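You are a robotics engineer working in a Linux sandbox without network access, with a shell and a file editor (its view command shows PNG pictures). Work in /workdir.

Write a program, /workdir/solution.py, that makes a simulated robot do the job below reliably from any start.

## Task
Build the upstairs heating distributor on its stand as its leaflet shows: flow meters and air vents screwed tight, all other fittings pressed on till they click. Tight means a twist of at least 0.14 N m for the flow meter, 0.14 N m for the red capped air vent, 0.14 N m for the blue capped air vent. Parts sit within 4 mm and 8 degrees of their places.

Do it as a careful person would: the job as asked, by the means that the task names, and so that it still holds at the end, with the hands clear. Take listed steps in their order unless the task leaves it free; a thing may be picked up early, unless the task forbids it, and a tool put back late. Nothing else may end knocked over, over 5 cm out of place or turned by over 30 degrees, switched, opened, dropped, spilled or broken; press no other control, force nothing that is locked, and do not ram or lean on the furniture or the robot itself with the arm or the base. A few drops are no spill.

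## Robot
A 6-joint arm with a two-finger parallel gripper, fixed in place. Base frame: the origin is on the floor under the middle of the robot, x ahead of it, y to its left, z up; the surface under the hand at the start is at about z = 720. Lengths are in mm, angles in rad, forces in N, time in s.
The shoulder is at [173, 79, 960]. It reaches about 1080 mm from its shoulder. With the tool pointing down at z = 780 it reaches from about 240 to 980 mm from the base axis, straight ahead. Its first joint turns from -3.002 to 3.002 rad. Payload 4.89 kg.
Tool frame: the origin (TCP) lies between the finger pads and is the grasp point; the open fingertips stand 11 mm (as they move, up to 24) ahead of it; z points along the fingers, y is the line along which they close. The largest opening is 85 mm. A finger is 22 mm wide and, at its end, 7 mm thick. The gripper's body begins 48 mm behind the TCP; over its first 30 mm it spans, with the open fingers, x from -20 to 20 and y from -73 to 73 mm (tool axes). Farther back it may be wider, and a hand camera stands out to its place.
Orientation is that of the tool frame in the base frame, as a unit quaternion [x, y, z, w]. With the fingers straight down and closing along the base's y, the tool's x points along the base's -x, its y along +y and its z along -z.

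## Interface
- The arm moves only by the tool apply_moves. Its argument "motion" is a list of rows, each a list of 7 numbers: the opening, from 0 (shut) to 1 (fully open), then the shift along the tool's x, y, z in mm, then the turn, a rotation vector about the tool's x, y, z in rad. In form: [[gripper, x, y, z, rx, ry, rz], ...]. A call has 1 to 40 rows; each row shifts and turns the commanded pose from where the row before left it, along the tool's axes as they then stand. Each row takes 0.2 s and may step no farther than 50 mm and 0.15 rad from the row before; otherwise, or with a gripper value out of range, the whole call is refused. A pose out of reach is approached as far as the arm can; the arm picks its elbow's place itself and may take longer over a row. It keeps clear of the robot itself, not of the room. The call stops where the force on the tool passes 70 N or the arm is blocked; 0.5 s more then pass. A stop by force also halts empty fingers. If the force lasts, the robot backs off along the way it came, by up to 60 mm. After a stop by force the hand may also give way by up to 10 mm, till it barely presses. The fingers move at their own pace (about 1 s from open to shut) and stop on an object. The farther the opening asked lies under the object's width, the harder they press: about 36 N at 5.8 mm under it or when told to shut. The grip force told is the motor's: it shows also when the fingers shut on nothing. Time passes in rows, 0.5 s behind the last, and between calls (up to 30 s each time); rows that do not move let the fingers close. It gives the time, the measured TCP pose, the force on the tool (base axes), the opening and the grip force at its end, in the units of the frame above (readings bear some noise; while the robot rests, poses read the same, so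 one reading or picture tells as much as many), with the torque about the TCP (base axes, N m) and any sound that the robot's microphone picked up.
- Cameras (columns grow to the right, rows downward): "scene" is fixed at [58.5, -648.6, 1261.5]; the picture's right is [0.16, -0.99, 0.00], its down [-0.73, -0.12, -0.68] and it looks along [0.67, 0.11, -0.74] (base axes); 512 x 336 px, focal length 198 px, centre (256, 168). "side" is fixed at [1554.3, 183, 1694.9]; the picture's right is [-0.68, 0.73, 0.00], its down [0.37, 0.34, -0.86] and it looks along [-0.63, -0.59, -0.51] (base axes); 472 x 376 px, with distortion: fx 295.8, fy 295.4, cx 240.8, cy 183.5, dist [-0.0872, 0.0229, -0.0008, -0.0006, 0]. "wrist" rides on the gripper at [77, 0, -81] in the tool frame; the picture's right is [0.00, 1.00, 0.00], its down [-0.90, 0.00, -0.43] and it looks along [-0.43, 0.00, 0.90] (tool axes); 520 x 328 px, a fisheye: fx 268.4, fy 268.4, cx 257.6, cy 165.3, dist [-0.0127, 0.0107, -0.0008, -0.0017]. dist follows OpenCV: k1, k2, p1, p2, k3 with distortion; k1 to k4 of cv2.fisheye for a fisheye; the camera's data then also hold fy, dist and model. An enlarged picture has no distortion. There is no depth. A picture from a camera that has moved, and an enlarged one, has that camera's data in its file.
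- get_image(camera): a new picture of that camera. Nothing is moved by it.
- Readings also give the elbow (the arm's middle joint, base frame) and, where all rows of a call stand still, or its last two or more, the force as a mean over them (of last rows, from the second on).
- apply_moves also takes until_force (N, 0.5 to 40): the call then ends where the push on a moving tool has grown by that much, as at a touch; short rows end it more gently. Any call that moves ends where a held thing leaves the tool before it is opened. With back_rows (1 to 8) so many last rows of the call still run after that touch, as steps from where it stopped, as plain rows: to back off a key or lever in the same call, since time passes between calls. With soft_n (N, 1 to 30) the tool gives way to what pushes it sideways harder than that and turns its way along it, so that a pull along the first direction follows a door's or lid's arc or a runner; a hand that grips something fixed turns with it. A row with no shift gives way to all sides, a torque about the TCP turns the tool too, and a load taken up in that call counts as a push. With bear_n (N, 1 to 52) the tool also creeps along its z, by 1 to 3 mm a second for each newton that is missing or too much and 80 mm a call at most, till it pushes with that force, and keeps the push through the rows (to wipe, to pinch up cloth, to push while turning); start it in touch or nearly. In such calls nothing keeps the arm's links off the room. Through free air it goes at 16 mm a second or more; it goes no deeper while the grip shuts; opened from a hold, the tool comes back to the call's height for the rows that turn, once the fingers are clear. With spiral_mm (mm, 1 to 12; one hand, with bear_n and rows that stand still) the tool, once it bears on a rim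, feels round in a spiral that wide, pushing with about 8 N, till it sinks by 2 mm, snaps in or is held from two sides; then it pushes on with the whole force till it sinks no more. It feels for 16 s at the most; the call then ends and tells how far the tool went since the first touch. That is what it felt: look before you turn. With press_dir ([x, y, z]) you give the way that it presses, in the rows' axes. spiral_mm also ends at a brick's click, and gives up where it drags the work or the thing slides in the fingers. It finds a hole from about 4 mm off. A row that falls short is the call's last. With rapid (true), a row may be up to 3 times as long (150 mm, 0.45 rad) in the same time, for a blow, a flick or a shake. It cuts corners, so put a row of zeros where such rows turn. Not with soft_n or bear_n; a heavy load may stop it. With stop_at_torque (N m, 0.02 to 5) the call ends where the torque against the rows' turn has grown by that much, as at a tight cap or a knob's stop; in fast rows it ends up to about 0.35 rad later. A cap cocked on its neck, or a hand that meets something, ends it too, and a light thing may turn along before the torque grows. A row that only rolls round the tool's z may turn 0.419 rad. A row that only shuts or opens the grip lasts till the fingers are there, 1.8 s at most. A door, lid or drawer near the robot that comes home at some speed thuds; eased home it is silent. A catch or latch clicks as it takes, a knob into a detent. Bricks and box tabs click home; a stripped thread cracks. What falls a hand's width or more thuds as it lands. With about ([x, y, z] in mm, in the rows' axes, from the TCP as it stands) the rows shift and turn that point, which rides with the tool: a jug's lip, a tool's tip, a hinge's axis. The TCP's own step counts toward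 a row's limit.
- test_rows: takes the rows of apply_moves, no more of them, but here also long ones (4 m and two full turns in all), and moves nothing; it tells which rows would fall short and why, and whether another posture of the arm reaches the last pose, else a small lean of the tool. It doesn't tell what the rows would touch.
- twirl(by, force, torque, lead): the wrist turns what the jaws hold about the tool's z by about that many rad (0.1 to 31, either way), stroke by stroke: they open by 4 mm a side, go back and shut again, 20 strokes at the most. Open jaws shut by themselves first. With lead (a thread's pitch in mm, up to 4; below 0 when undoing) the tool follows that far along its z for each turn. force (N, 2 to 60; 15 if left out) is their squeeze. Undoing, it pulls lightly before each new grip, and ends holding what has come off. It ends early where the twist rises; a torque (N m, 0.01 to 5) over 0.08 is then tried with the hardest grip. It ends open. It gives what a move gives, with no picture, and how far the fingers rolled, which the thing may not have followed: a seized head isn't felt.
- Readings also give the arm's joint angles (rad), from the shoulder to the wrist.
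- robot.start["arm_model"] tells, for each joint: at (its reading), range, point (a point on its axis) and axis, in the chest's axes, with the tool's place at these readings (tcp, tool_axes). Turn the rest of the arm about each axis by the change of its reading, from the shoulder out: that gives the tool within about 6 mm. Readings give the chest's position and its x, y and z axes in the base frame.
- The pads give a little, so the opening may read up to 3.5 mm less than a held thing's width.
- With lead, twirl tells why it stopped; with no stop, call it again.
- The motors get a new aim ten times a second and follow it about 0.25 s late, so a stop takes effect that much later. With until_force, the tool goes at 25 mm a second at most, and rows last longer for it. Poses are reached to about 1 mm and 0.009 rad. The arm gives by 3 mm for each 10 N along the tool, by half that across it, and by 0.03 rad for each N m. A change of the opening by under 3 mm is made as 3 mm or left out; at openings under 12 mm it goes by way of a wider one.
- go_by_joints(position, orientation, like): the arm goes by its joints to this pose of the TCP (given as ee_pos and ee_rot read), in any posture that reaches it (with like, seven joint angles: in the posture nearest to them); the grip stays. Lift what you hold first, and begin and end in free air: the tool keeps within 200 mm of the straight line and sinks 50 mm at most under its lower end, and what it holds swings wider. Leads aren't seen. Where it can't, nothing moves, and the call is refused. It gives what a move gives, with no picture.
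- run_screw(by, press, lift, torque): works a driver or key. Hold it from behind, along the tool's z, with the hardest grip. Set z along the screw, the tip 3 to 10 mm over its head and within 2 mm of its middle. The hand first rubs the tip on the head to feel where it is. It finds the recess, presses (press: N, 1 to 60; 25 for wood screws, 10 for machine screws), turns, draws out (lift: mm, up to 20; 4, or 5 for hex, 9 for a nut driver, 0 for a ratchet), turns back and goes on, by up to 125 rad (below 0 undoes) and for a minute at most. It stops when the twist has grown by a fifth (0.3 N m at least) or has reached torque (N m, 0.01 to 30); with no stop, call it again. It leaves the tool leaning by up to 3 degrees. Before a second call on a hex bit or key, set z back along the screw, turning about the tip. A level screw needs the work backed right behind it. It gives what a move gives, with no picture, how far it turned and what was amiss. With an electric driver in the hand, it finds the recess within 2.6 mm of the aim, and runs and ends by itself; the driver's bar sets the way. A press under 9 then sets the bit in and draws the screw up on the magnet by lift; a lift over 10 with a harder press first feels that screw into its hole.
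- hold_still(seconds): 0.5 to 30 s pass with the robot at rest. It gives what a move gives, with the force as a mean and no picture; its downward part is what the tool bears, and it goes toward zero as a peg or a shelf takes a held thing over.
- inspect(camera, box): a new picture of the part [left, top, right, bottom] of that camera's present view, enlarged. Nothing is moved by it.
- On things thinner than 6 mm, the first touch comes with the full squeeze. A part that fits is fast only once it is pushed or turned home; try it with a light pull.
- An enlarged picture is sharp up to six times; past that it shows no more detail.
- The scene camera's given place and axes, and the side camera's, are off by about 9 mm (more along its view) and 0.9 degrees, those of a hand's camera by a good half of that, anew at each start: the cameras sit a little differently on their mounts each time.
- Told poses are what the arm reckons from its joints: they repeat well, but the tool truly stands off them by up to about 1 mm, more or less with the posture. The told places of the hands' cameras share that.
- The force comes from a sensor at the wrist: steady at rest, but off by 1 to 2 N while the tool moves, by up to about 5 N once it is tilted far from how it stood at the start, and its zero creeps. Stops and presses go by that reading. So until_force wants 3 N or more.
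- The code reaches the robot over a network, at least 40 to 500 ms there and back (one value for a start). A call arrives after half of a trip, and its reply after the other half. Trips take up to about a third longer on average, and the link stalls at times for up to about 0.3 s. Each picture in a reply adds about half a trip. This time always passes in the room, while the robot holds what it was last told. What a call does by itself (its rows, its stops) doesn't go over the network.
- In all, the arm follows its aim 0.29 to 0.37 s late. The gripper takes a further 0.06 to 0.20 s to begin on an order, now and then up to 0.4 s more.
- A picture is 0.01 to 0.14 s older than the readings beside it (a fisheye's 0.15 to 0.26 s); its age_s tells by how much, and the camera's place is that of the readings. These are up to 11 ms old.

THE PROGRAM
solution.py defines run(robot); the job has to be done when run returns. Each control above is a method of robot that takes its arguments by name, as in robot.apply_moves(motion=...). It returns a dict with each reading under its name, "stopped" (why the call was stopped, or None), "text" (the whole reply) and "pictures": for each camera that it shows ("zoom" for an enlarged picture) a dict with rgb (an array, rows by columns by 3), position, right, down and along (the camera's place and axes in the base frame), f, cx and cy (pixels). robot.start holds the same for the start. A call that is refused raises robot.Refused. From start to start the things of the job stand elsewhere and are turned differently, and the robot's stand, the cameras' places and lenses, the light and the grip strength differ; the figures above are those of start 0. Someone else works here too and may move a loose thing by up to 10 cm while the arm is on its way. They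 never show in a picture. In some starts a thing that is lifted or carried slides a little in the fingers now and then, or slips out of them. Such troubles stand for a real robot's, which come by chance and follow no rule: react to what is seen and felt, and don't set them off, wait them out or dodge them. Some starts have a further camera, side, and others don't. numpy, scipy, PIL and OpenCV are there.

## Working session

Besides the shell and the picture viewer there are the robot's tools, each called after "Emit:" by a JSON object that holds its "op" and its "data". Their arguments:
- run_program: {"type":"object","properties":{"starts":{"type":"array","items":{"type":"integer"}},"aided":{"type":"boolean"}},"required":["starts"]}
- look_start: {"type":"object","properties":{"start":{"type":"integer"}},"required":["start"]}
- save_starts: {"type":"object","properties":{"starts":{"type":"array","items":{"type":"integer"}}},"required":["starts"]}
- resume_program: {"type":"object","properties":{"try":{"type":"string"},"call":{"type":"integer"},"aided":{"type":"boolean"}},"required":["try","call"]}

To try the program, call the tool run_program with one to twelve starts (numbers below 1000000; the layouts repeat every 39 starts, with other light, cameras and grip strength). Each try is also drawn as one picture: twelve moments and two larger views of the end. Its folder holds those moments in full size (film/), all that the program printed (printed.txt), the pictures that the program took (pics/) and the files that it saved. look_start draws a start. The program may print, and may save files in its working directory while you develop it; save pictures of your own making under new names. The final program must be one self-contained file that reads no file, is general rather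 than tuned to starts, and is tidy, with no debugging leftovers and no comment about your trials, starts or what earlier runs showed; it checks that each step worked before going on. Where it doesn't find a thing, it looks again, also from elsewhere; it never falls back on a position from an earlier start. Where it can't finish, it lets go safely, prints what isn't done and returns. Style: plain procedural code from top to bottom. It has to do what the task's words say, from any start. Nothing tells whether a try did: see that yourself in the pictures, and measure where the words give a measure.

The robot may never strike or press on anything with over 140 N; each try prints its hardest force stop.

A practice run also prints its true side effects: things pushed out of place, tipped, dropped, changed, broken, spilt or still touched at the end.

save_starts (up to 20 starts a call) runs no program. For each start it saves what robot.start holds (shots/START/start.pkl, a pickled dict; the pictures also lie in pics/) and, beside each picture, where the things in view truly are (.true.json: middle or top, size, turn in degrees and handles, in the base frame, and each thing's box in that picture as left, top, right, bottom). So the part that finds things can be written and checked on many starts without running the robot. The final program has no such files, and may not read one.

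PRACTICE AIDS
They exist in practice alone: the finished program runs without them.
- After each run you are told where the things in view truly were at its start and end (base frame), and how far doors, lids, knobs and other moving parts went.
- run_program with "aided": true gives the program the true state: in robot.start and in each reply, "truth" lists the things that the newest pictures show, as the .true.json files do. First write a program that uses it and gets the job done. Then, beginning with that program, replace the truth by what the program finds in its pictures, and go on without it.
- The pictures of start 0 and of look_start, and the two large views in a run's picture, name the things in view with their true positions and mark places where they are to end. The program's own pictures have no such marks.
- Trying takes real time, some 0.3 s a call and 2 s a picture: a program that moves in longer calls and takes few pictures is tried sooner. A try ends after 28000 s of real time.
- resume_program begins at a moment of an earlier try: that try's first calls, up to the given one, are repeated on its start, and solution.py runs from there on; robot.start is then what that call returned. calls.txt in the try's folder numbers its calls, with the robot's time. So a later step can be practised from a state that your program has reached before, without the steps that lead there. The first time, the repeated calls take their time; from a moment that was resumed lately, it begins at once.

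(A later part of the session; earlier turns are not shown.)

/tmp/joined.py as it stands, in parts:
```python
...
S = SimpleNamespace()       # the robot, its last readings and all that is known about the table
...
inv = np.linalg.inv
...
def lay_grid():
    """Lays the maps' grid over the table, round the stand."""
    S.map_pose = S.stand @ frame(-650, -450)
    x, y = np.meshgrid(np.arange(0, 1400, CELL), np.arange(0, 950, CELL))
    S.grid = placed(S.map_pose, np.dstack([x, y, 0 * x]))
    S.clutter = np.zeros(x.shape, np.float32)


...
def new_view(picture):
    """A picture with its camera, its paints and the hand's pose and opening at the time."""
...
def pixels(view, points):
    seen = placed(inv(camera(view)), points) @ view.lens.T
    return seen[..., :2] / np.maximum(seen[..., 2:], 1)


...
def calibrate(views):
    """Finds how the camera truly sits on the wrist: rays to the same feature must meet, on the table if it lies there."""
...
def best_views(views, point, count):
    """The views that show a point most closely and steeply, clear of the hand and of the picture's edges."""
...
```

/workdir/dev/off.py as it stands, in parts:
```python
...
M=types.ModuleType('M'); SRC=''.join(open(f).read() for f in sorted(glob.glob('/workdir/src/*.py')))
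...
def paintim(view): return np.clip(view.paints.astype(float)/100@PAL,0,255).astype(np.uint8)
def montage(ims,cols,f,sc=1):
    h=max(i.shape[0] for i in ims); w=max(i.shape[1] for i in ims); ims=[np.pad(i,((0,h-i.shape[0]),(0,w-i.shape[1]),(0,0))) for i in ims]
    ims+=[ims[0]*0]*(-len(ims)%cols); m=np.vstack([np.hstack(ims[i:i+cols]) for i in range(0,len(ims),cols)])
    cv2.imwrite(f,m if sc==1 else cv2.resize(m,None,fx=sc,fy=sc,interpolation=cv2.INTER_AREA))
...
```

```bash
cd /workdir; cat src/c_vision.py
```

```text
# -------------------------------------------------------------------------------------------------------- vision

def new_view(picture):
    """A picture with its camera, its paints and the hand's pose and opening at the time."""
    told = np.eye(4)
    told[:3, :3] = Rotation.from_matrix(np.c_[picture['right'], picture['down'], picture['along']]).as_matrix()
    told[:3, 3] = picture['position']
    lens = np.array([[picture['f'], 0, picture['cx'] - .5], [0, picture['f'], picture['cy'] - .5], [0, 0, 1]])
    rgb = np.ascontiguousarray(picture['rgb'], np.uint8)
    return SimpleNamespace(rgb=rgb, told=told, lens=lens, paints=paints_of(rgb), tool=S.tool, width=S.width)


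def paints_of(rgb):
    """How much each pixel looks like each paint, from 0 to 100, judged against the green of the table."""
    r, g, b = np.log(cv2.GaussianBlur(rgb.astype(np.float32), (0, 0), .8) + 6).transpose(2, 0, 1)
    green, warm = 2 * g - r - b, r - b
    table = (green > .6 * S.tint[0]) & (green < .55) & (abs(warm - S.tint[1]) < .14) & (g > 3.7)
    if table.mean() > .08:
        S.tint = np.median(green[table]), np.median(warm[table]), np.median(g[table])
    green, warm, light = green / S.tint[0], warm - S.tint[1], g - S.tint[2]
    plain = 1 - ramp(abs(warm), .13, .26)
    red = ramp(r - g - np.maximum(g - b, 0), .05, .3) * ramp(warm, .05, .2)
    neutral = plain * (1 - ramp(green, .4, .75))
    paints = np.zeros(g.shape + (8,), np.float32)
    paints[..., GREEN] = plain - neutral
    paints[..., RED] = red
    paints[..., BLUE] = ramp(-warm, .16, .36)
    paints[..., BRASS] = ramp(warm, .13, .26) * (1 - red)
    paints[..., WHITE] = neutral * (.6 * ramp(light, -.9, -.5) + .4 * ramp(light, -.05, .15))
    paints[..., GREY] = neutral * ramp(light, -1.3, -.9) * (1 - .6 * ramp(light, -.05, .15))
    paints[..., BLACK] = (1 - ramp(light, -.8, -.45)) * (1 - ramp(abs(warm), .25, .45)) * (1 - ramp(green, .5, 1))
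    paints[..., ANY] = .5 - .5 * paints[..., GREEN]
    return (100 * paints).astype(np.int8)


def camera(view):
    return view.told @ S.mount_fix


def pixels(view, points):
    seen = placed(inv(camera(view)), points) @ view.lens.T
    return seen[..., :2] / np.maximum(seen[..., 2:], 1)


def rays(view, uv):
    return unit(np.c_[uv, np.ones(len(uv))] @ inv(view.lens).T @ camera(view)[:3, :3].T)


def fill(image, points, value):
    hull = cv2.convexHull(np.round(np.clip(points, -9000, 9000) * 16).astype(np.int32))
    cv2.fillConvexPoly(image, hull, value, cv2.LINE_8, 4)


def outline(view, solids, grow=0):
    """Which pixels of a view the solids cover."""
    mask = np.zeros(view.rgb.shape[:2], np.uint8)
    for corners, _ in solids:
        fill(mask, pixels(view, corners), 1)
    return cv2.dilate(mask, np.ones((2 * grow + 1, 2 * grow + 1), np.uint8)) > 0


def hand_outline(view):
    return outline(view, solids_of(hand_shape(view.width), view.tool), int(view.lens[0, 0] / 90))


def sample(view, image, points):
    """An image's values at the pixels where a view sees the points (rows by columns by 3); 0 outside."""
    uv = pixels(view, points).astype(np.float32)
    return cv2.remap(image.astype(np.float32), uv[..., 0], uv[..., 1], cv2.INTER_LINEAR)


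def evidence(view, shape, pose, others, margin):
    """The part of a view around a shape, as each pixel's gain if a paint is drawn over what is expected there."""
    corners = placed(pose, np.vstack([corners for corners, _ in shape]))
    eye = camera(view)[:3, 3]
    distance = norm(corners.mean(0) - eye)
    scale = view.lens[0, 0] / distance
    uv = pixels(view, corners)
    size = np.array(view.rgb.shape[1::-1])
    low = np.clip(uv.min(0) - margin * scale, 0, size - 2).astype(int)
    high = np.clip(uv.max(0) + margin * scale, low + 2, size).astype(int)
    window = np.s_[low[1]:high[1], low[0]:high[0]]
    paints = view.paints[window].astype(np.int16)
    gain = np.zeros(paints.shape[:2] + (9,), np.int16)
    gain[..., :8] = paints - paints[..., GREEN, None]
    gain[..., :ANY] -= (100 - paints[..., GREEN, None] - paints[..., :ANY]).clip(0) // 4
    hidden = (hand_outline(view) | outline(view, others, 1))[window]
    gain[hidden] = 0
    return SimpleNamespace(gain=gain.ravel(), cells=np.arange(0, gain.size, 9).reshape(hidden.shape), eye=eye,
                           lens=view.lens @ inv(camera(view))[:3], low=low, scale=scale, shown=~hidden,
                           green=paints[..., GREEN])


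def drawing(patch, shape, pose):
    """The paints that a shape would show in a patch of a view; 8 where it doesn't reach."""
    image = np.full(patch.cells.shape, 8, np.uint8)
    lens, eye = patch.lens @ pose, (patch.eye - pose[:3, 3]) @ pose[:3, 2]
    for corners, paint in sorted(shape, key=lambda solid: -abs(solid[0][0, 2] + solid[0][-1, 2] - 2 * eye)):
        seen = corners @ lens[:, :3].T + lens[:, 3]
        fill(image, seen[:, :2] / seen[:, 2:] - patch.low, paint)
    return image


def score(patches, shape, pose):
    return sum(p.gain.take(p.cells + drawing(p, shape, pose)).sum() / p.scale ** 2 for p in patches) / 100


def quality(patches, shape, pose):
    """How well a shape explains the views: inside its outline (up to 1) and round it (the share of bare table)."""
    inside, around = [np.zeros(1)], [np.zeros(1)]
    for patch in patches:
        image = drawing(patch, shape, pose)
        gap = cv2.distanceTransform((image == 8).astype(np.uint8), cv2.DIST_L2, 3) / patch.scale
        inside.append(patch.gain.take(patch.cells + image)[(image < ANY) & patch.shown])
        around.append(patch.green[(gap > 2) & (gap < 6) & patch.shown])
    return np.concatenate(inside).mean() / 100, np.concatenate(around).mean() / 100


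def fit(patches, shape, pose, step, finest, free=(0, 1, 5), axes=np.eye(3)):
    """Shifts (0, 1, 2) and turns (3, 4, 5) a shape along and about the axes till it matches the patches best."""
    corners = np.vstack([corners for corners, _ in shape])
    centre, lever = (corners.min(0) + corners.max(0)) / 2, np.ptp(corners, axis=0).max() / 3
    best = score(patches, shape, pose)
    for _ in range(60):
        moved = False
        for way, sign in product(free, (1, -1)):
            trial = pose.copy()
            if way < 3:
                trial[:3, 3] += sign * step * axes[:, way]
            else:
                trial[:3, :3] = Rotation.from_rotvec(sign * step / lever * axes[:, way - 3]).as_matrix() @ pose[:3, :3]
                trial[:3, 3] += (pose - trial)[:3, :3] @ centre
            value = score(patches, shape, trial)
            if value > best:
                best, pose, moved = value, trial, True
        if not moved:
            step /= 2
            if step < finest:
                break
    return pose, best


def crossing(a, b, uv_a, uv_b):
    """Where the rays through matching pixels of two views come closest, and by how much they miss each other."""
    eye_a, eye_b, ray_a, ray_b = camera(a)[:3, 3], camera(b)[:3, 3], rays(a, uv_a), rays(b, uv_b)
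    across = np.cross(ray_a, ray_b)
    square = (across ** 2).sum(1) + 1e-9
    along = (np.cross(eye_b - eye_a, ray_b) * across).sum(1) / square
    return eye_a + ray_a * along[:, None], across @ (eye_b - eye_a) / np.sqrt(square)


def calibrate(views):
    """Finds how the camera truly sits on the wrist: rays to the same feature must meet, on the table if it lies there."""
    sift = cv2.SIFT_create(900, contrastThreshold=.012, enable_precise_upscale=True)
    features = [sift.detectAndCompute(cv2.cvtColor(view.rgb, cv2.COLOR_RGB2GRAY), (~hand_outline(view)).astype(np.uint8))
                for view in views]
    pairs = []
    for (a, (spots_a, looks_a)), (b, (spots_b, looks_b)) in combinations(zip(views, features), 2):
        if min(len(spots_a), len(spots_b)) < 20 or not 60 < norm((a.told - b.told)[:3, 3]) < 420:
            continue
        matches = [m for m, n in cv2.BFMatcher().knnMatch(looks_a, looks_b, k=2) if m.distance < .7 * n.distance]
        if len(matches) >= 12:
            uv_a = np.array([spots_a[m.queryIdx].pt for m in matches])
            uv_b = np.array([spots_b[m.trainIdx].pt for m in matches])
            points, miss = crossing(a, b, uv_a, uv_b)
            good = (abs(miss) < 25) & (points[:, 2] > TOP - 70) & (points[:, 2] < TOP + 280)
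            pairs.append((a, b, uv_a[good], uv_b[good]))

    def misses(fix, levelling):
        S.mount_fix = frame(*fix)
        points, miss = map(np.concatenate, zip(*[crossing(*pair) for pair in pairs]))
        height = points[:, 2] - TOP
        return np.r_[miss, levelling * np.where(height < 6, height, height - 12.2).clip(-5, 5)]

    fix = np.zeros(6)
    for width, levelling in ((3, 0), (1, 0), (.4, .15)):
        fix = least_squares(misses, fix, loss='cauchy', f_scale=width, x_scale=[1, 1, 1, .003, .003, .003],
                            args=(levelling,), ftol=1e-5).x
    return np.median(abs(np.split(misses(fix, 0), 2)[0]))


def blobs(mask, cell):
    """Middle, direction, length and width of each patch of a map."""
    count, labels = cv2.connectedComponents(mask.astype(np.uint8))
    found = []
    for label in range(1, count):
        points = np.argwhere(labels == label)[:, ::-1] * cell
        if len(points) > 8:
            spread, axes = np.linalg.eigh(np.cov(points.T))
            found.append((points.mean(0), axes[:, 1], *np.sqrt(12 * spread[::-1].clip(0))))
    return found


def spot_stand(view):
    """The stand's rough pose from its red and its blue label, or None."""
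    corner = camera(view)[:2, 3] - 750
    x, y = np.meshgrid(corner[0] + np.arange(0, 1500, 2.5), corner[1] + np.arange(0, 1500, 2.5))
    plane = np.dstack([x, y, np.full(x.shape, TOP + 12)])
    labels = []
    for paint in (RED, BLUE):
        mask = cv2.morphologyEx((sample(view, view.paints[..., paint], plane) > 25).astype(np.uint8),
                                cv2.MORPH_CLOSE, np.ones((3, 3), np.uint8))
        labels.append([(centre + corner, way) for centre, way, length, width in blobs(mask, 2.5)
                       if 50 < length < 95 and width < 30])
    best, stand = .35, None
    for (red, red_way), (blue, blue_way) in product(*labels):
        across = unit(red - blue)
        if abs(norm(red - blue) - 83) < 12 and abs(across @ red_way) + abs(across @ blue_way) < .4:
            pose = frame(*(red - 12 * across), TOP, np.arctan2(-across[0], across[1]))
            patches = [evidence(view, STAND, pose, [], 30)]
            pose = fit(patches, STAND, pose, 4, 1)[0]
            if quality(patches, STAND, pose)[0] > best:
                best, stand = quality(patches, STAND, pose)[0], pose
    return stand


def spot_bar(kind, views):
    """A loose bar's pose from its row of four rings, or None."""
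    shape, paint = SHAPES[kind], RED if kind == 'flow bar' else BLUE
    guesses = []
    for view in views:
        mask = cv2.morphologyEx((sample(view, view.paints[..., paint], S.grid + 46 * UP) > 40).astype(np.uint8),
                                cv2.MORPH_CLOSE, np.ones((5, 5), np.uint8))
        rings = np.array([centre for centre, _, length, _ in blobs(mask, CELL) if 14 < length < 42]).reshape(-1, 2)
        for a, b in combinations(rings, 2):
            if abs(norm(a - b) - 150) < 10 and all(norm(rings - (a + (b - a) * k / 3), axis=1).min() < 8 for k in (1, 2)):
                guesses += [S.map_pose @ frame(*(a + b) / 2, 12, np.arctan2(*way[::-1])) for way in (a - b, b - a)]
    if not guesses:
        return None
    guesses = guesses[:12]
    views = best_views(views, np.median([pose[:3, 3] for pose in guesses], 0), 4)
    pose = max(guesses, key=lambda guess: score([evidence(view, shape, guess, [], 0) for view in views], shape, guess))
    patches = [evidence(view, shape, pose, [], 15) for view in views]
    pose = fit(patches, shape, pose, 2, .2, (0, 1, 2, 5), pose[:3, :3])[0]
    return pose if quality(patches, shape, pose)[0] > .3 else None


def best_views(views, point, count):
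    """The views that show a point most closely and steeply, clear of the hand and of the picture's edges."""
    ranked = []
    for view in views:
        ray = camera(view)[:3, 3] - point
        uv = pixels(view, point + 35 * np.array([[0, 0, 0], [1, 0, 0], [-1, 0, 0], [0, 1, 0], [0, -1, 0]])).astype(int)
        if (uv >= 0).all() and (uv < view.rgb.shape[1::-1]).all() and not hand_outline(view)[uv[:, 1], uv[:, 0]].any():
            line = point + np.linspace(.2, .8, 25)[:, None] * ray
            if (line[:, 2] - TOP > S.clutter[cells_of(line)]).all():
                ranked.append((unit(ray)[2] ** 3 * np.sqrt(view.lens[0, 0] / norm(ray)), len(ranked), view))
    return [view for _, _, view in sorted(ranked, reverse=True)[:count]]


def stereo_points(a, b):
    """The surface points that two neighbouring views agree on."""
    eye_a, eye_b = camera(a), camera(b)
    baseline, right = norm((eye_b - eye_a)[:3, 3]), unit((eye_b - eye_a)[:3, 3])
    down = unit(np.cross((eye_a + eye_b)[:3, 2], right))
    axes = np.c_[right, down, np.cross(right, down)]
    lens = np.array([[330, 0, 540], [0, 330, 330], [0, 0, 1.]])
    images = [cv2.warpPerspective(view.rgb * ~hand_outline(view)[..., None],
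                                  lens @ axes.T @ eye[:3, :3] @ inv(view.lens), (880, 660))
              for view, eye in ((a, eye_a), (b, eye_b))]
    matcher = cv2.StereoSGBM_create(0, 16 * int(baseline / 9.6 + 1), 5, P1=600, P2=3200, disp12MaxDiff=1, preFilterCap=31,
                                    uniquenessRatio=12, speckleWindowSize=200, speckleRange=2,
                                    mode=cv2.STEREO_SGBM_MODE_SGBM_3WAY)
    shift = matcher.compute(*images) / 16
    v, u = np.nonzero((shift > 20) & (cv2.erode(images[0].max(2), np.ones((7, 7), np.uint8)) > 0))
    return eye_a[:3, 3] + (np.c_[u, v, np.ones(len(u))] @ inv(lens).T * (330 * baseline / shift[v, u])[:, None]) @ axes.T


def bare_table(view, points):
    """For each point (rows by columns by 3), whether the view sees the table's green through it."""
    return sample(view, cv2.erode(((view.paints[..., GREEN] > 75) & ~hand_outline(view)).astype(np.uint8),
                                  np.ones((2, 2), np.uint8)), points) > .99


def map_clutter(views):
    """Maps the height of all that stands on the table, and where the table is bare."""
    heights = [np.zeros(S.grid.shape[:2], np.float32)] * 2
    for a, b in zip(views, views[1:]):
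        if 50 < norm((a.told - b.told)[:3, 3]) < 190 and norm(turn_between(a.told, b.told)) < .7:
            points = stereo_points(a, b)
            points = points[(points[:, 2] > TOP + 6) & (points[:, 2] < TOP + 330)]
            points = np.resize(points, (len(points) // 100 + 1, 100, 3))
            points = points[sum(bare_table(view, points) for view in views) == 0]
            heights.append(np.zeros_like(heights[0]))
            np.maximum.at(heights[-1], cells_of(points), points[:, 2] - TOP)
    near = [cv2.dilate(height, np.ones((3, 3), np.uint8)) for height in heights]
    agreed = [height * (sum((abs(other - height) < 6 + height / 15) & (other > 0) for other in near) >= 2) for height in heights]
    S.clutter = cv2.morphologyEx(np.max(agreed, 0), cv2.MORPH_CLOSE, np.ones((3, 3), np.uint8))
    tall = cv2.morphologyEx(S.clutter * (S.clutter > 70), cv2.MORPH_CLOSE, np.ones((13, 13), np.uint8))
    S.clutter = np.maximum(S.clutter, tall)
    S.bare = sum(bare_table(view, S.grid) for view in views) >= 1


def seeds(views, paint):
    """Points over the table where the views show a lump of a paint, with bare table near it and nothing known on it."""
    total, weight, green = np.zeros((3,) + S.grid.shape[:2], np.float32)
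    plane = S.grid + 20 * UP
    solids = known_solids()
    for view in views:
        shown = ~hand_outline(view) & ~outline(view, solids)
        trust = sample(view, shown, plane) * unit(camera(view)[:3, 3] - plane)[..., 2] ** 16
        total += trust * sample(view, view.paints[..., paint], plane)
        green += trust * sample(view, view.paints[..., GREEN], plane)
        weight += trust
    lumps = cv2.GaussianBlur(total / (weight + 1e-4), (0, 0), 6 / CELL)
    peaks = (lumps > 20) & (lumps == cv2.dilate(lumps, np.ones((11, 11), np.uint8))) & (S.clutter < 70)
    peaks &= cv2.blur(green, (33, 33)) > 25 * cv2.blur(weight, (33, 33))
    return plane[peaks]


def match_part(kind, pitches, seed, paint, views, others):
    """The resting pose of a kind that fits the views best with its paint near a seed, with its score and quality."""
    shape = SHAPES[kind]
    anchor = np.mean([corners.mean(0) for corners, own in shape if own == paint], 0)
    patches = [evidence(view, shape, resting(kind, *seed[:2], 0, 0), others, 45) for view in views]
    guesses = []
    for pitch in pitches:
        spins = 1 if pitch % np.pi == 0 and family(kind) not in ('clip', 'handle') else 16
        for pose in resting(kind, 0, 0, np.arange(spins) * np.pi / 8, pitch):
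            pose[:2, 3] += seed[:2] - placed(pose, [anchor])[0, :2]
            guesses.append((score(patches, shape, pose), len(guesses), pose))
    fits = [fit(patches, shape, pose, 3, 1) for _, _, pose in sorted(guesses, reverse=True)[:4]]
    pose, value = fit(patches, shape, max(fits, key=lambda found: found[1])[0], 1, .3)
    return SimpleNamespace(kind=kind, pose=pose, score=value / len(views), quality=quality(patches, shape, pose))


PITCHES = {'clip': (0, np.pi / 2, np.pi), 'vent': (np.pi / 2, 0), 'meter': (np.pi / 2, 0), 'actuator': (np.pi / 2, 0),
           'handle': (np.pi / 2, 0, np.pi), 'dial': (0, np.pi / 2, np.pi)}
SEED_PAINTS = {RED: ('meter', 'red vent', 'red handle'), BLUE: ('blue vent', 'blue handle'), BLACK: ('clip',),
               WHITE: ('actuator', 'red dial', 'blue dial')}


def spot_fittings(views):
    """Gives poses to the fittings that are missing, as far as the views show them."""
    missing = [part for part in S.parts if part.pose is None]
    others, found = known_solids(), []
    for paint, kinds in SEED_PAINTS.items():
        kinds = [kind for kind in kinds if any(part.kind == kind for part in missing)]
        for seed in seeds(views, paint) if kinds else []:
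            near = best_views(views, seed, 3)
            found += [match_part(kind, PITCHES[family(kind)], seed, paint, near, others) for kind in kinds if near]
    distinct = []
    for match in sorted(found, key=lambda match: -match.score):
        if min(match.quality) > .3 and all(norm(middle(match) - middle(other)) > 22 for other in distinct):
            distinct.append(match)
    for match in sorted(distinct, key=lambda match: -sum(match.quality)):
        for part in missing:
            if part.kind == match.kind and part.pose is None:
                part.pose = match.pose
                break
    return distinct
```

```bash
cd /workdir; cat dev/x0.py dev/survey_main.py dev/off.py dev/t3.py
```

```text
import numpy as np, cv2, time, json
from scipy.spatial.transform import Rotation as Rot
Z=np.array([0,0,1.])
def fk(q):
    q0,q1,q3,q4,q5,q6=q
    u=np.array([np.cos(q0),np.sin(q0),0]); v=np.array([-u[1],u[0],0])
    e=np.array([60,0,960.])+425*(np.sin(q1)*u+np.cos(q1)*Z)
    w1=e+392*(np.sin(q1+q3)*u+np.cos(q1+q3)*Z)
    f=q1+q3-q4; w=np.cos(f)*u-np.sin(f)*Z; n=np.sin(f)*u+np.cos(f)*Z
    z=-n*np.sin(q5)+v*np.cos(q5); y0=np.cross(z,-w); x=-w*np.cos(q6)+y0*np.sin(q6)
    return w1+134*v+100*w+242*z, np.c_[x,np.cross(z,x),z]
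def ik(p,R):
    z=R[:,2]; c=p-242*z-[60,0,960]
    r=np.hypot(c[0],c[1]); q0=np.arctan2(c[1],c[0])-np.arcsin(134/r)
    u=np.array([np.cos(q0),np.sin(q0),0]); v=np.array([-u[1],u[0],0])
    q5=np.arccos(z@v); f=np.arctan2(-z@u,-z[2]); w=np.cos(f)*u-np.sin(f)*Z
    q6=np.arctan2(R[:,0]@np.cross(z,-w),-R[:,0]@w)
    d=c-100*w; a,b=d@u,d[2]
    k=(a*a+b*b-425**2-392**2)/(2*425*392)
    if abs(k)>1: return None
    q3=np.arccos(k); q1=np.arctan2(a,b)-np.arctan2(392*np.sin(q3),425+392*k)
    return np.array([q0,q1,q3,q1+q3-f,q5,q6])
class S: pass
def note(r,sync=True):
    S.r=r; S.mp=np.array(r['ee_pos']); S.mR=Rot.from_quat(r['ee_rot']).as_matrix(); S.q=np.delete(r['joint angles'],2)
    if sync: S.p,S.R=S.mp,S.mR
    if 'truth' in r: S.truth=r['truth']
    return r
def brief(r,tag=''):
    print(tag,'t',r['t'],'p',r['ee_pos'],'F',r.get('mean force',r['ft_force']),'T',r['torque'],'w',r['width'],r['finger_force'],'STOP' if r['stopped'] else '',[l[:330] for l in r['text'].split('\n') if l.split(':')[0] not in ('t','ee_pos','ee_rot','ft_force','torque','width','finger_force','joint angles','elbow','chest position','chest axes','mean force',"joints allow a turn about the tool's z of") and 'changed by as much' not in l])
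def tru(name,near):
    t=min((t for t in S.truth if t['name']==name),key=lambda t:np.linalg.norm(np.array(t['centre'][:2])-near[:2])); print('   truth',name,t['centre'],t['yaw'],t['tilt']); return t
def init(robot):
    S.robot=robot; note(robot.start); S.g=min(1.,S.r['width']/85)
    if S.r['finger_force']>5: S.g=0.
def follow(poses,**kw):
    p,R=S.p,S.R; rows=[]
    for p2,R2 in poses:
        rows.append([S.g,*(R.T@(p2-p)),*Rot.from_matrix(R.T@R2).as_rotvec()]); p,R=p2,R2
    for i in range(0,len(rows),40):
        r=note(S.robot.apply_moves(motion=[[float(x) for x in w] for w in rows[i:i+40]],**kw))
        if r['stopped']: return r
    if 'bear_n' not in kw and 'soft_n' not in kw:
        e=S.mp-p; S.p=S.mp-np.clip(e,-.7,.7)
        e=Rot.from_matrix(S.mR@R.T).as_rotvec(); S.R=Rot.from_rotvec(e-np.clip(e,-.007,.007)).as_matrix()@R
    return r
def line(p,R=None,step=45,**kw):
    p=np.array(p,float); R=S.R if R is None else R
    rv=Rot.from_matrix(S.R.T@R).as_rotvec()
    n=int(max(np.linalg.norm(p-S.p)/step,np.linalg.norm(rv)/.14))+1
    return follow([(S.p+(p-S.p)*k/n,S.R@Rot.from_rotvec(rv*k/n).as_matrix()) for k in range(1,n+1)],**kw)
def go(p,R):
    p=np.array(p,float); q=ik(p,R); q0=ik(S.p,S.R)
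    n=1
    while True:
        P=[(S.p+(p-S.p)*k/n,fk(q0+(q-q0)*k/n)[1]) for k in range(n+1)]
        if all(np.linalg.norm(a[0]-b[0])<48 and Rot.from_matrix(a[1].T@b[1]).magnitude()<.145 for a,b in zip(P,P[1:])): break
        n+=1
    return follow(P[1:])
def grip(w,n=1):
    S.g=float(np.clip(w/85,0,1)); return note(S.robot.apply_moves(motion=[[S.g,0,0,0,0,0,0]]*n),False)
def ori(yaw,lean=0):
    "tool x at yaw (deg); lean>0 lifts the camera side"
    a=np.radians(yaw); x=np.array([np.cos(a),np.sin(a),0]); R=np.c_[x,np.cross(-Z,x),-Z]
    return R@Rot.from_rotvec([0,np.radians(lean),0]).as_matrix()
CAM=np.array([77,0,-81.]); ALONG=np.array([-.43,0,.903])
def view(t,d,yaw,lean,half=None):
    R=ori(yaw,lean); go(np.array(t)-R@(CAM+d*ALONG),R)
    if half is None: return S.robot.get_image(camera='wrist')
    return S.robot.inspect(camera='wrist',box=[258-half,165-half,258+half,165+half])

O=np.array([710.1,-100.1,720]); ex=np.array([0,-1.,0]); ey=np.array([1.,0,0])
def W(x,y,z): return O+x*ex+y*ey+z*Z
def up(z): return line(np.r_[S.p[:2],z],S.R)
def over(p,R,z=900):
    if S.p[2]<z: up(z)
    go(np.r_[p[:2],z],R)
def snap(box=(130,130,390,328)):
    time.sleep(.4); return S.robot.inspect(camera='wrist',box=list(box))
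def still(n=3,**kw): return note(S.robot.apply_moves(motion=[[S.g,0,0,0,0,0,0]]*n,**kw),bool(kw))
def ext(cam,P,h):
    c=S.cams[cam]; d=np.array(P)-c['position']; u=c['cx']+c['f']*(d@c['right'])/(d@c['along']); v=c['cy']+c['f']*(d@c['down'])/(d@c['along'])
    S.robot.inspect(camera=cam,box=[int(u-h),int(v-h),int(u+h),int(v+h)])
S.cams={'scene':dict(position=np.array([1428.0,1554.7,1952.9]),right=np.array([-0.9965,0.083,0.0]),down=np.array([0.0369,0.4432,-0.8956]),along=np.array([-0.0743,-0.8926,-0.4448]),f=383.,cx=256,cy=168)}
def tip(w): return 11+np.sqrt(57.5**2-(37-(85-w)/2)**2)-44

import pickle
MOUNT=np.array([[0,-.90277,-.43014],[1,0,0],[0,-.43014,.90277]])
def aim(c,t,heading):
    a=(t-c)/np.linalg.norm(t-c); r=np.cross(a,[np.cos(heading),np.sin(heading),0]); r/=np.linalg.norm(r)
    R=Rot.from_matrix(np.c_[r,np.cross(a,r),a]@MOUNT.T).as_matrix()
    return c-R@CAM,R
def shot(c,t,heading,half,tag):
    c=np.array(c,float)
    for k in range(60):
        for dh in (0,.2,-.2):
            p,R=aim(c,t,heading+dh)
            try: q=ik(p,R)
            except Exception: q=None
            if q is not None and q[2]>.45 and abs(q[5])<2.95 and -1<q[3]<4.6: break
        else:
            c[:2]+=10*(np.array([60,0])-c[:2])/np.linalg.norm(np.array([60,0])-c[:2]); continue
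        break
    q0=ik(S.p,S.R); n=1
    while True:
        P=[fk(q0+(q-q0)*k/n) for k in range(n+1)]
        if all(np.linalg.norm(a[0]-b[0])<48 and Rot.from_matrix(a[1].T@b[1]).magnitude()<.145 for a,b in zip(P,P[1:])): break
        n+=1
    follow(P[1:]); time.sleep(.5)
    r=S.robot.inspect(camera='wrist',box=[258-half,max(0,165-half),258+half,min(328,165+half)])
    LOG.append((tag,r))
def run(robot):
    global LOG
    LOG=[('start',robot.start)]; t0=time.time()
    init(robot)
    up(1200)
    T=[t for t in robot.start['truth'] if t['name']=='flow bar'][0]
    a=np.radians(T['yaw']); ex=np.array([np.cos(a),np.sin(a),0]); ey=np.cross(Z,ex); O=np.r_[T['centre'][:2],720]+34*ex+150*ey
    W=lambda x,y,z=0:O+x*ex+y*ey+z*Z
    az=np.arctan2(S.p[1],S.p[0]-60); u=np.array([np.cos(az),np.sin(az),0]); B=np.array([60,0,720.])
    shot(B+560*u+600*Z,B+600*u,az+np.pi,225,'wide')
    for x in range(-420,500,150): shot(W(x,-110,500),W(x,-110),a-np.pi/2,170,'A')
    for x in range(630,-450,-150): shot(W(x,170,520),W(x,170),a+np.pi/2,190,'B')
    for x,y,h in ((-150,-70,0),(0,60,0.5),(150,-70,1),(0,-200,.5),(0,-70,2),(-100,0,2)):
        shot(W(x,y,440),W(-20,-70,20),a+np.pi/2*(1-h) if h<2 else a+np.pi,135,'C')
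    pickle.dump(LOG,open('log.pkl','wb'))
    print('wall',t0,time.time(),'sim',S.r['t'])
# offline helpers: load the source parts as one module
import sys,glob,types,pickle,time,numpy as np,cv2
from scipy.spatial.transform import Rotation as Rot
np.set_printoptions(precision=2,suppress=True,linewidth=200)
M=types.ModuleType('M'); SRC=''.join(open(f).read() for f in sorted(glob.glob('/workdir/src/*.py')))
open('/tmp/joined.py','w').write(SRC); exec(compile(SRC,'/tmp/joined.py','exec'),M.__dict__); S=M.S
NAMES={'saddle clip':'clip','flow meter':'meter','red capped air vent':'red vent','blue capped air vent':'blue vent','valve actuator':'actuator','flow bar':'flow bar','return bar':'return bar','red dial thermometer':'red dial','blue dial thermometer':'blue dial'}
def overlay(view,solids,im=None,col=(0,255,255)):
    im=view.rgb[...,::-1].copy() if im is None else im
    for c,p in solids:
        cv2.polylines(im,[cv2.convexHull(np.round(M.pixels(view,c)*16).clip(-9e4,9e4).astype(np.int32))],True,col,1,cv2.LINE_AA,4)
    return im
PAL=np.array([[0,160,0],[0,0,255],[255,60,0],[0,180,255],[255,255,255],[130,130,130],[120,0,120],[0,0,0]],float)
def paintim(view): return np.clip(view.paints.astype(float)/100@PAL,0,255).astype(np.uint8)
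def montage(ims,cols,f,sc=1):
    h=max(i.shape[0] for i in ims); w=max(i.shape[1] for i in ims); ims=[np.pad(i,((0,h-i.shape[0]),(0,w-i.shape[1]),(0,0))) for i in ims]
    ims+=[ims[0]*0]*(-len(ims)%cols); m=np.vstack([np.hstack(ims[i:i+cols]) for i in range(0,len(ims),cols)])
    cv2.imwrite(f,m if sc==1 else cv2.resize(m,None,fx=sc,fy=sc,interpolation=cv2.INTER_AREA))
def heat(H): return cv2.applyColorMap(np.clip(np.sqrt(H[::-1].clip(0)/300)*255,0,255).astype(np.uint8),cv2.COLORMAP_TURBO)
import sys; sys.path.insert(0,'dev')
from off import *
MOUNT=np.eye(4); MOUNT[:3,:3]=[[0,-.90277,-.43014],[1,0,0],[0,-.43014,.90277]]; MOUNT[:3,3]=77,0,-81.5
def load(s):
    L=pickle.load(open(f'runs/013_start{s}/log.pkl','rb')); S.tint=(.24,.14,5.); S.width=85; S.mount_fix=np.eye(4); V=[]; S.held=None; S.tool=None
    for tag,r in L[1:]:
        v=M.new_view(r['pictures']['zoom']); v.tool=v.told@np.linalg.inv(MOUNT); V.append(v)
    return V,L[0][1]['truth']
maps=[];ims=[]
for s in map(int,sys.argv[1:]):
    V,T=load(s); t=time.time()
    S.stand=M.spot_stand(V[0]); s0=S.stand; print(s,'tint',np.array(S.tint),'t',time.time()-t)
    V=V[1:]; print('calib',M.calibrate(V),S.mount_fix[:3,3],'t',time.time()-t)
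    M.lay_grid(); M.map_clutter(V); print('t',time.time()-t)
    P=[M.evidence(v,M.STAND,S.stand,[],25) for v in V[-6:]]; S.stand=M.fit(P,M.STAND,S.stand,2,.1)[0]
    fb=[x for x in T if x['name']=='flow bar'][0]; a=np.radians(fb['yaw']); ts=M.frame(*fb['centre'][:2],720,a)@M.frame(34,150)
    for x in (s0,S.stand): e=np.linalg.inv(ts)@x; print('stand',e[:3,3],np.degrees(e[1,0]).round(2),M.quality(P,M.STAND,x))
    S.parts=[types.SimpleNamespace(kind=k,pose=None) for st in M.STEPS for k,_,_ in st]
    for p in S.parts[:2]: p.pose=M.spot_bar(p.kind,V)
    print('t',time.time()-t); D=M.spot_fittings(V); print('t',time.time()-t)
    for m in D:
        c=M.middle(m); used=any(p.pose is m.pose for p in S.parts)
        if not used: print('  unused',m.kind,M.placed(np.linalg.inv(S.stand),[c])[0].round(),round(m.score),np.array(m.quality))
    for p in S.parts:
        if p.pose is None: print('  MISSING',p.kind); continue
        c=M.middle(p); m=[m for m in D if m.pose is p.pose]; tt=[x for x in T if NAMES[x['name']]==p.kind]; txt=''
        if tt:
            x=min(tt,key=lambda x:np.linalg.norm(c[:2]-x['centre'][:2])); ax=p.pose[:3,2] if x['tilt']>45 else p.pose[:3,0]
            dy=(np.degrees(np.arctan2(ax[1],ax[0]))-x['yaw']+180)%360-180; dy=(dy+90)%180-90 if p.kind=='clip' else dy
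            txt=f"err {(c-x['centre']).round(1)} yaw {dy:.1f}"
        print(f"  {p.kind:12s} zz {p.pose[2,2]:5.2f}",(round(m[0].score),np.array(m[0].quality)) if m else '',txt)
    maps.append(np.hstack([heat(S.clutter),heat(S.bare*100.)]))
    for k in (2,5,12): ims+=[overlay(V[k],M.known_solids()+M.solids_of(M.hand_shape(85),V[k].tool))]
    ims.append(paintim(V[5]))
montage(maps,1,'view/a.png'); montage(ims,4,'view/b.png')
```

```bash
cd /workdir; time python dev/t3.py 13 26; ls shots | head -60; ls runs/013_start13 runs/013_start13/pics | head -80
```

```text
13 tint [0.24 0.18 4.96] t 0.04845595359802246
calib 0.27493398404402786 [0.03 6.28 7.49] t 2.1727848052978516
t 4.70259428024292
stand [12.17  5.44  0.  ] 0.39 (np.float64(0.677301130586082), np.float64(0.5606310948345612))
stand [0.24 0.22 0.  ] 0.03 (np.float64(0.8947962593852563), np.float64(0.9812213241897298))
t 5.683921813964844
t 16.330275297164917
  unused actuator [497. 365.  20.] 2163 [0.64 0.33]
  unused actuator [ 598. -115.   20.] 1197 [0.41 0.61]
  unused actuator [ 741. -116.   20.] 1034 [0.32 0.64]
  unused red handle [ 452. -210.   12.] 679 [0.49 0.73]
  unused red handle [ 454. -143.   12.] 653 [0.51 0.74]
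  unused clip [ 738. -175.   12.] 628 [0.32 0.37]
  unused actuator [-215.  194.   20.] 210 [0.83 0.66]
  flow bar     zz  1.00  err [-0.1  0.5  2.5] yaw -0.1
  return bar   zz  1.00  err [-1.   1.4  2.2] yaw -0.4
  clip         zz  0.00 (26, array([0.49, 0.83])) err [243.2  62.1  -1. ] yaw -74.9
  clip         zz  0.00 (1, array([0.36, 0.92])) err [248.4 147.7  -1. ] yaw -79.6
  clip         zz  0.00 (20, array([0.43, 0.75])) err [289.1 105.5  -1. ] yaw 33.9
  clip         zz  0.00 (18, array([0.53, 0.48])) err [308.9 123.6  -1. ] yaw 86.0
  red vent     zz  0.00 (1127, array([0.7 , 0.96])) err [-0.   0.9  0. ] yaw -0.4
  blue vent    zz  0.00 (834, array([0.46, 0.67])) err [0.6 0.4 0. ] yaw 1.1
  meter        zz  0.00 (938, array([0.77, 0.98])) err [0.  0.3 0. ] yaw 0.2
  meter        zz  0.00 (762, array([0.69, 0.98])) err [0.2 0.1 0. ] yaw -0.9
  meter        zz  0.00 (703, array([0.59, 0.95])) err [-0.7  1.4  0. ] yaw 2.2
  meter        zz  0.00 (954, array([0.6 , 0.89])) err [-0.7  0.9  0. ] yaw 1.9
  actuator     zz  0.00 (1831, array([0.77, 0.98])) err [ 0.4 -0.1  0. ] yaw 1.0
  actuator     zz  0.00 (2108, array([0.83, 0.91])) err [-0.2  1.9  0. ] yaw -1.1
  actuator     zz  0.00 (1783, array([0.7, 1. ])) err [ 0.1 -0.6  0. ] yaw 0.4
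  actuator     zz  0.00 (1690, array([0.67, 1.  ])) err [0.9 0.1 0. ] yaw 1.3
  blue handle  zz  0.00 (1559, array([0.93, 0.76])) 
  red handle   zz -1.00 (830, array([0.73, 0.65])) 
  blue dial    zz  1.00 (784, array([0.5 , 0.95])) 
  red dial     zz  1.00 (1300, array([0.76, 0.68])) 
26 tint [0.21 0.11 5.2 ] t 0.05816507339477539
calib 0.3627256008428519 [-4.95 -6.89  0.06] t 2.3031110763549805
t 5.010517120361328
stand [ 8.03 -2.46  0.  ] 1.06 (np.float64(0.7110665954068636), np.float64(0.745150716652693))
stand [-0.54  0.64  0.  ] 0.11 (np.float64(0.8683943263627014), np.float64(0.9954603555022967))
t 6.076862812042236
t 16.82723116874695
  unused actuator [495. 224.  20.] 1932 [0.81 0.33]
  unused actuator [728. 220.  20.] 1417 [0.61 0.41]
  unused actuator [ 599. -117.   20.] 897 [0.32 0.51]
  unused red dial [294. 162.  14.] 796 [0.56 0.33]
  unused red handle [ 454. -215.   12.] 684 [0.51 0.72]
  unused red handle [ 453. -142.   12.] 652 [0.51 0.75]
  flow bar     zz  1.00  err [-1.2 -0.6  0. ] yaw 0.0
  return bar   zz  1.00  err [-0.8  0.7  0.5] yaw -0.3
  clip         zz  0.00 (52, array([0.88, 0.64])) err [284.  100.8  -1. ] yaw 77.7
  clip         zz  1.00 (74, array([0.56, 0.62])) err [132.2  41.3   0.5] yaw -87.3
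  MISSING clip
  MISSING clip
  red vent     zz  0.00 (1208, array([0.71, 0.99])) err [ 0.3 -0.1  0. ] yaw 1.2
  blue vent    zz  0.00 (669, array([0.42, 0.96])) err [ 0.1 -0.3  0. ] yaw -2.0
  meter        zz  0.00 (796, array([0.71, 0.98])) err [ 0.7 -0.2  0. ] yaw -0.1
  meter        zz  0.00 (760, array([0.69, 0.96])) err [0.4 1.  0. ] yaw -0.2
  meter        zz  0.00 (737, array([0.6 , 0.97])) err [0.2 0.1 0. ] yaw -0.6
  meter        zz  0.00 (698, array([0.56, 0.89])) err [-0.8  0.2  0. ] yaw -0.9
  actuator     zz  0.00 (1827, array([0.74, 0.99])) err [0.  0.3 0. ] yaw 1.0
  actuator     zz  0.00 (1642, array([0.69, 0.99])) err [-0.2  0.5  0. ] yaw 1.4
  actuator     zz  0.00 (1571, array([0.65, 1.  ])) err [0.2 0.  0. ] yaw -1.3
  actuator     zz  0.00 (1745, array([0.69, 0.96])) err [ 0.2 -1.   0. ] yaw 2.3
  blue handle  zz  1.00 (1181, array([0.81, 0.88])) 
  red handle   zz  1.00 (854, array([0.73, 0.65])) 
  blue dial    zz  1.00 (1516, array([0.85, 0.99])) 
  red dial     zz  1.00 (1259, array([0.84, 0.93])) 
0
1
10
1001
10010
11
12
13
14
15
16
17
18
19
2
20
2002
21
22
23
24
25
26
27
28
29
3
30
3003
31
32
33
34
35
36
37
38
4
4004
5
500011
5005
6
6006
7
7007
8
8008
9
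900012
9009
runs/013_start13:
calls.txt
film
film.png
log.pkl
pics
printed.txt
solution.py

runs/013_start13/pics:
000_scene.json
000_scene.png
000_side.json
000_side.png
000_wrist.json
000_wrist.png
003_zoom.json
003_zoom.png
006_zoom.json
006_zoom.png
008_zoom.json
008_zoom.png
010_zoom.json
010_zoom.png
014_zoom.json
014_zoom.png
016_zoom.json
016_zoom.png
019_zoom.json
019_zoom.png
021_zoom.json
021_zoom.png
024_zoom.json
024_zoom.png
026_zoom.json
026_zoom.png
028_zoom.json
028_zoom.png
031_zoom.json
031_zoom.png
033_zoom.json
033_zoom.png
035_zoom.json
035_zoom.png
038_zoom.json
038_zoom.png
040_zoom.json
040_zoom.png
043_zoom.json
043_zoom.png
045_zoom.json
045_zoom.png
048_zoom.json
048_zoom.png
050_zoom.json
050_zoom.png
053_zoom.json
053_zoom.png
055_zoom.json
055_zoom.png
real	0m34.190s
user	0m41.121s
sys	0m0.516s
```

View /workdir/view/b.png

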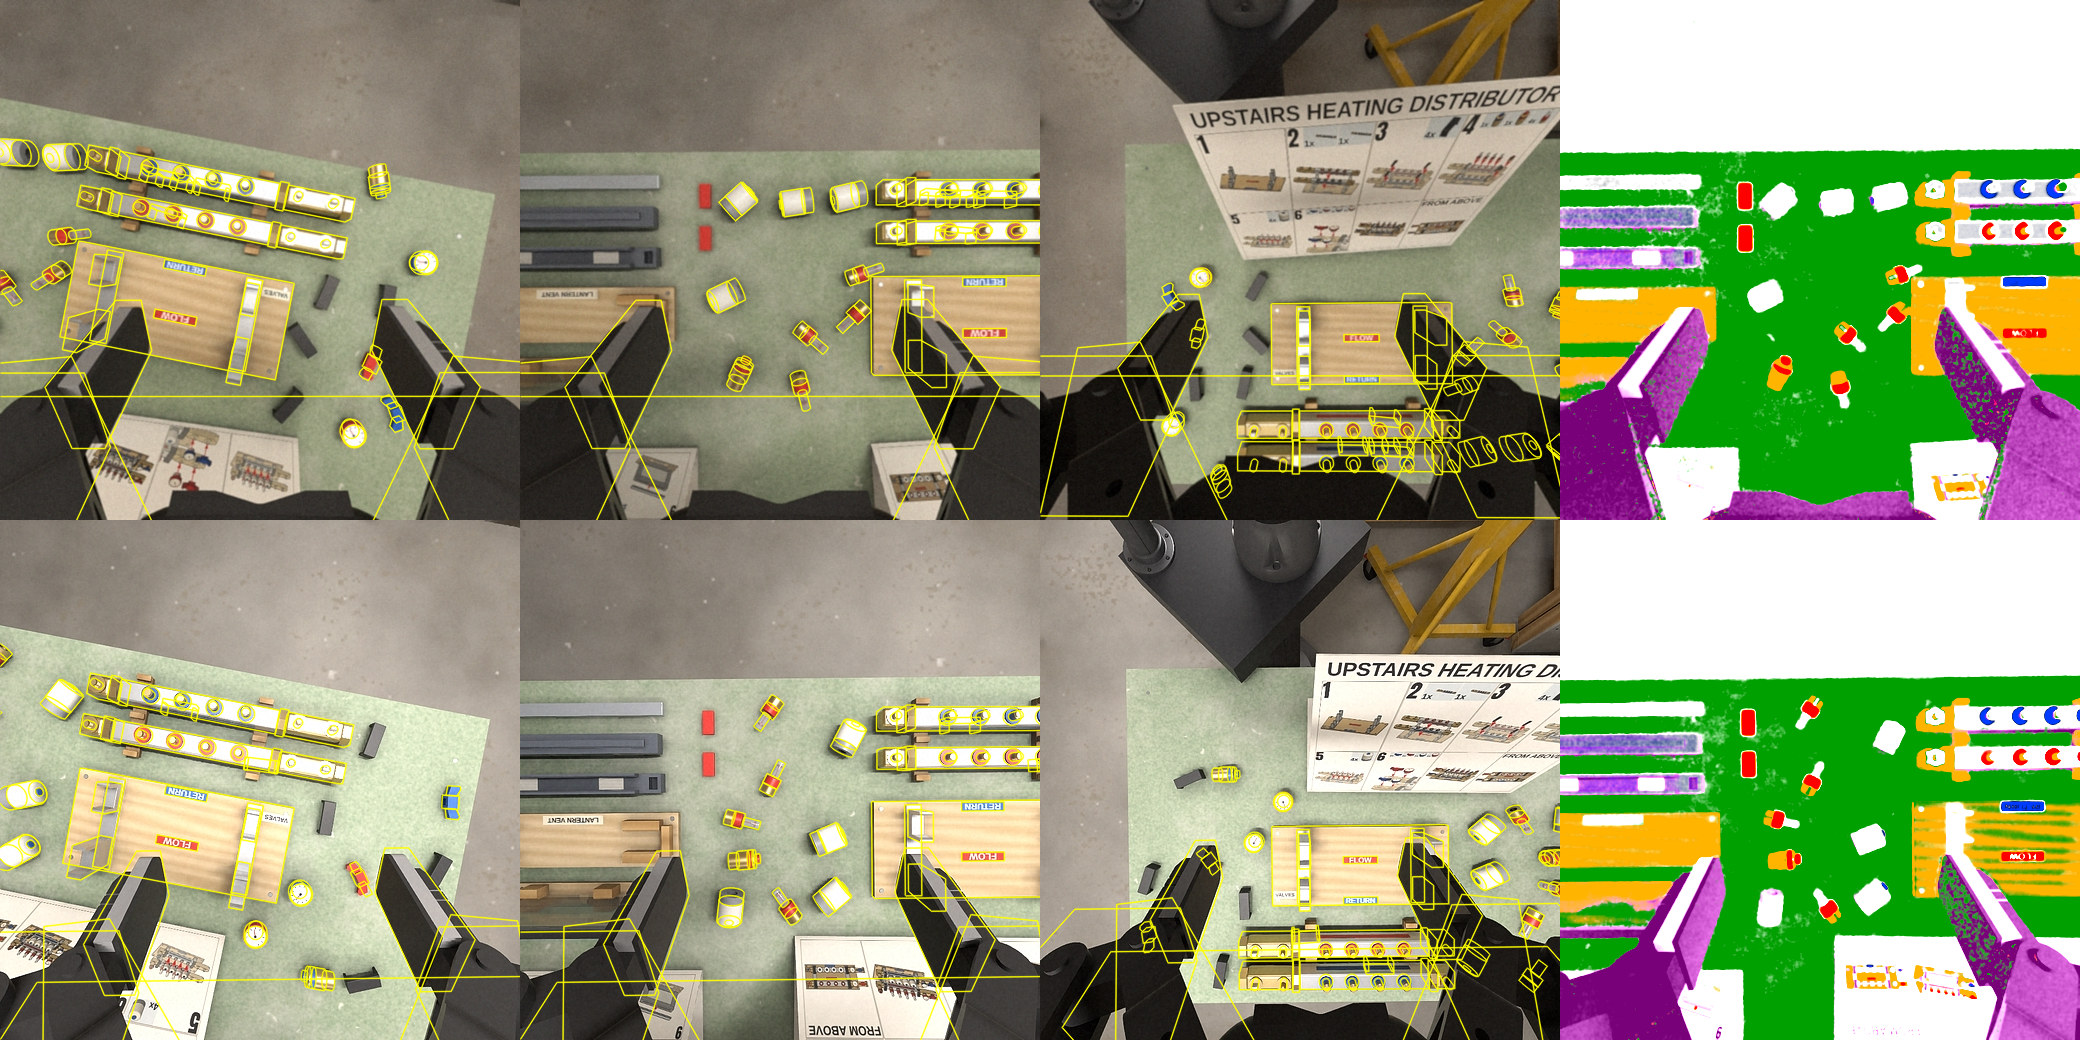

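```bash
cd /workdir; cat > dev/t5.py <<'EOF'
import sys; sys.path.insert(0,'dev')
from off import *
MOUNT=np.eye(4); MOUNT[:3,:3]=[[0,-.90277,-.43014],[1,0,0],[0,-.43014,.90277]]; MOUNT[:3,3]=77,0,-81.5
def load(s):
    L=pickle.load(open(f'runs/013_start{s}/log.pkl','rb')); S.tint=(.24,.14,5.); S.width=85; S.mount_fix=np.eye(4); V=[]; S.held=None; S.tool=None
    for tag,r in L[1:]:
        v=M.new_view(r['pictures']['zoom']); v.tool=v.told@np.linalg.inv(MOUNT); v.tint=S.tint; V.append(v)
    return V,L[0][1]['truth']
ims=[]
for s in (1,4,13,15,26,36):
    V,T=load(s); M.calibrate(V[1:]); S.stand=np.eye(4); M.lay_grid()
    row=[]
    for x in [x for x in T if x['name']=='saddle clip'][:2]+[x for x in T if x['name']=='valve actuator'][:1]:
        v=M.best_views(V[1:],np.array(x['centre']),1)[0]; u=M.pixels(v,[x['centre']])[0].astype(int)
        w=np.s_[max(0,u[1]-35):u[1]+35,max(0,u[0]-35):u[0]+35]
        r,g,b=np.log(cv2.GaussianBlur(v.rgb.astype(np.float32),(0,0),.8)+6).transpose(2,0,1)
        gr=(2*g-r-b)/v.tint[0]; li=g-v.tint[2]; wa=r-b-v.tint[1]
        print(s,x['name'],x['tilt'],np.array(v.tint),'rgb',v.rgb[u[1],u[0]],'green',gr[u[1],u[0]].round(2),'light',li[u[1],u[0]].round(2),'warm',wa[u[1],u[0]].round(2))
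        cm=lambda a,lo,hi: cv2.applyColorMap((np.clip((a-lo)/(hi-lo),0,1)*255).astype(np.uint8),cv2.COLORMAP_TURBO)
        for im in (v.rgb[...,::-1],cm(gr,-.5,1.5),cm(li,-2,.5),M.paintim(v) if 0 else paintim(v)): row.append(cv2.resize(im[w],(160,160),interpolation=cv2.INTER_NEAREST))
    ims+=row
montage(ims,12,'view/a.png')
EOF
python dev/t5.py
```

```text
1 saddle clip 0 [0.27 0.17 5.  ] rgb [101  97  91] green 0.12 light -0.36 warm -0.08
1 saddle clip 0 [0.27 0.18 4.98] rgb [63 62 59] green 0.08 light -0.77 warm -0.1
1 valve actuator 91 [0.26 0.18 4.9 ] rgb [230 223 210] green 0.14 light 0.53 warm -0.09
4 saddle clip 0 [0.24 0.09 4.96] rgb [64 62 63] green -0.07 light -0.71 warm -0.08
4 saddle clip 0 [0.23 0.08 5.02] rgb [68 68 67] green 0.02 light -0.72 warm -0.08
4 valve actuator 91 [0.24 0.09 5.01] rgb [228 229 223] green 0.12 light 0.45 warm -0.06
13 saddle clip 0 [0.24 0.17 5.01] rgb [92 89 84] green 0.09 light -0.45 warm -0.08
13 saddle clip 0 [0.24 0.17 5.01] rgb [98 93 88] green 0.06 light -0.42 warm -0.08
13 valve actuator 91 [0.21 0.17 5.01] rgb [246 240 227] green 0.15 light 0.49 warm -0.09
15 saddle clip 0 [0.23 0.18 4.97] rgb [71 66 63] green -0.02 light -0.68 warm -0.07
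15 saddle clip 0 [0.23 0.18 4.97] rgb [94 87 84] green -0.09 light -0.43 warm -0.07
15 valve actuator 91 [0.21 0.18 4.93] rgb [205 197 184] green 0.14 light 0.38 warm -0.07
26 saddle clip 0 [0.21 0.12 5.07] rgb [107 103 101] green -0.13 light -0.38 warm -0.07
26 saddle clip 0 [0.21 0.11 5.32] rgb [113 111 108] green 0.02 light -0.54 warm -0.07
26 valve actuator 91 [0.19 0.11 5.24] rgb [253 254 255] green 0.0 light 0.32 warm -0.12
36 saddle clip 0 [0.24 0.17 5.02] rgb [78 75 71] green 0.04 light -0.65 warm -0.07
36 saddle clip 0 [0.24 0.17 5.04] rgb [84 80 75] green 0.03 light -0.59 warm -0.07
36 valve actuator 91 [0.24 0.18 4.94] rgb [210 201 184] green 0.14 light 0.38 warm -0.05
```

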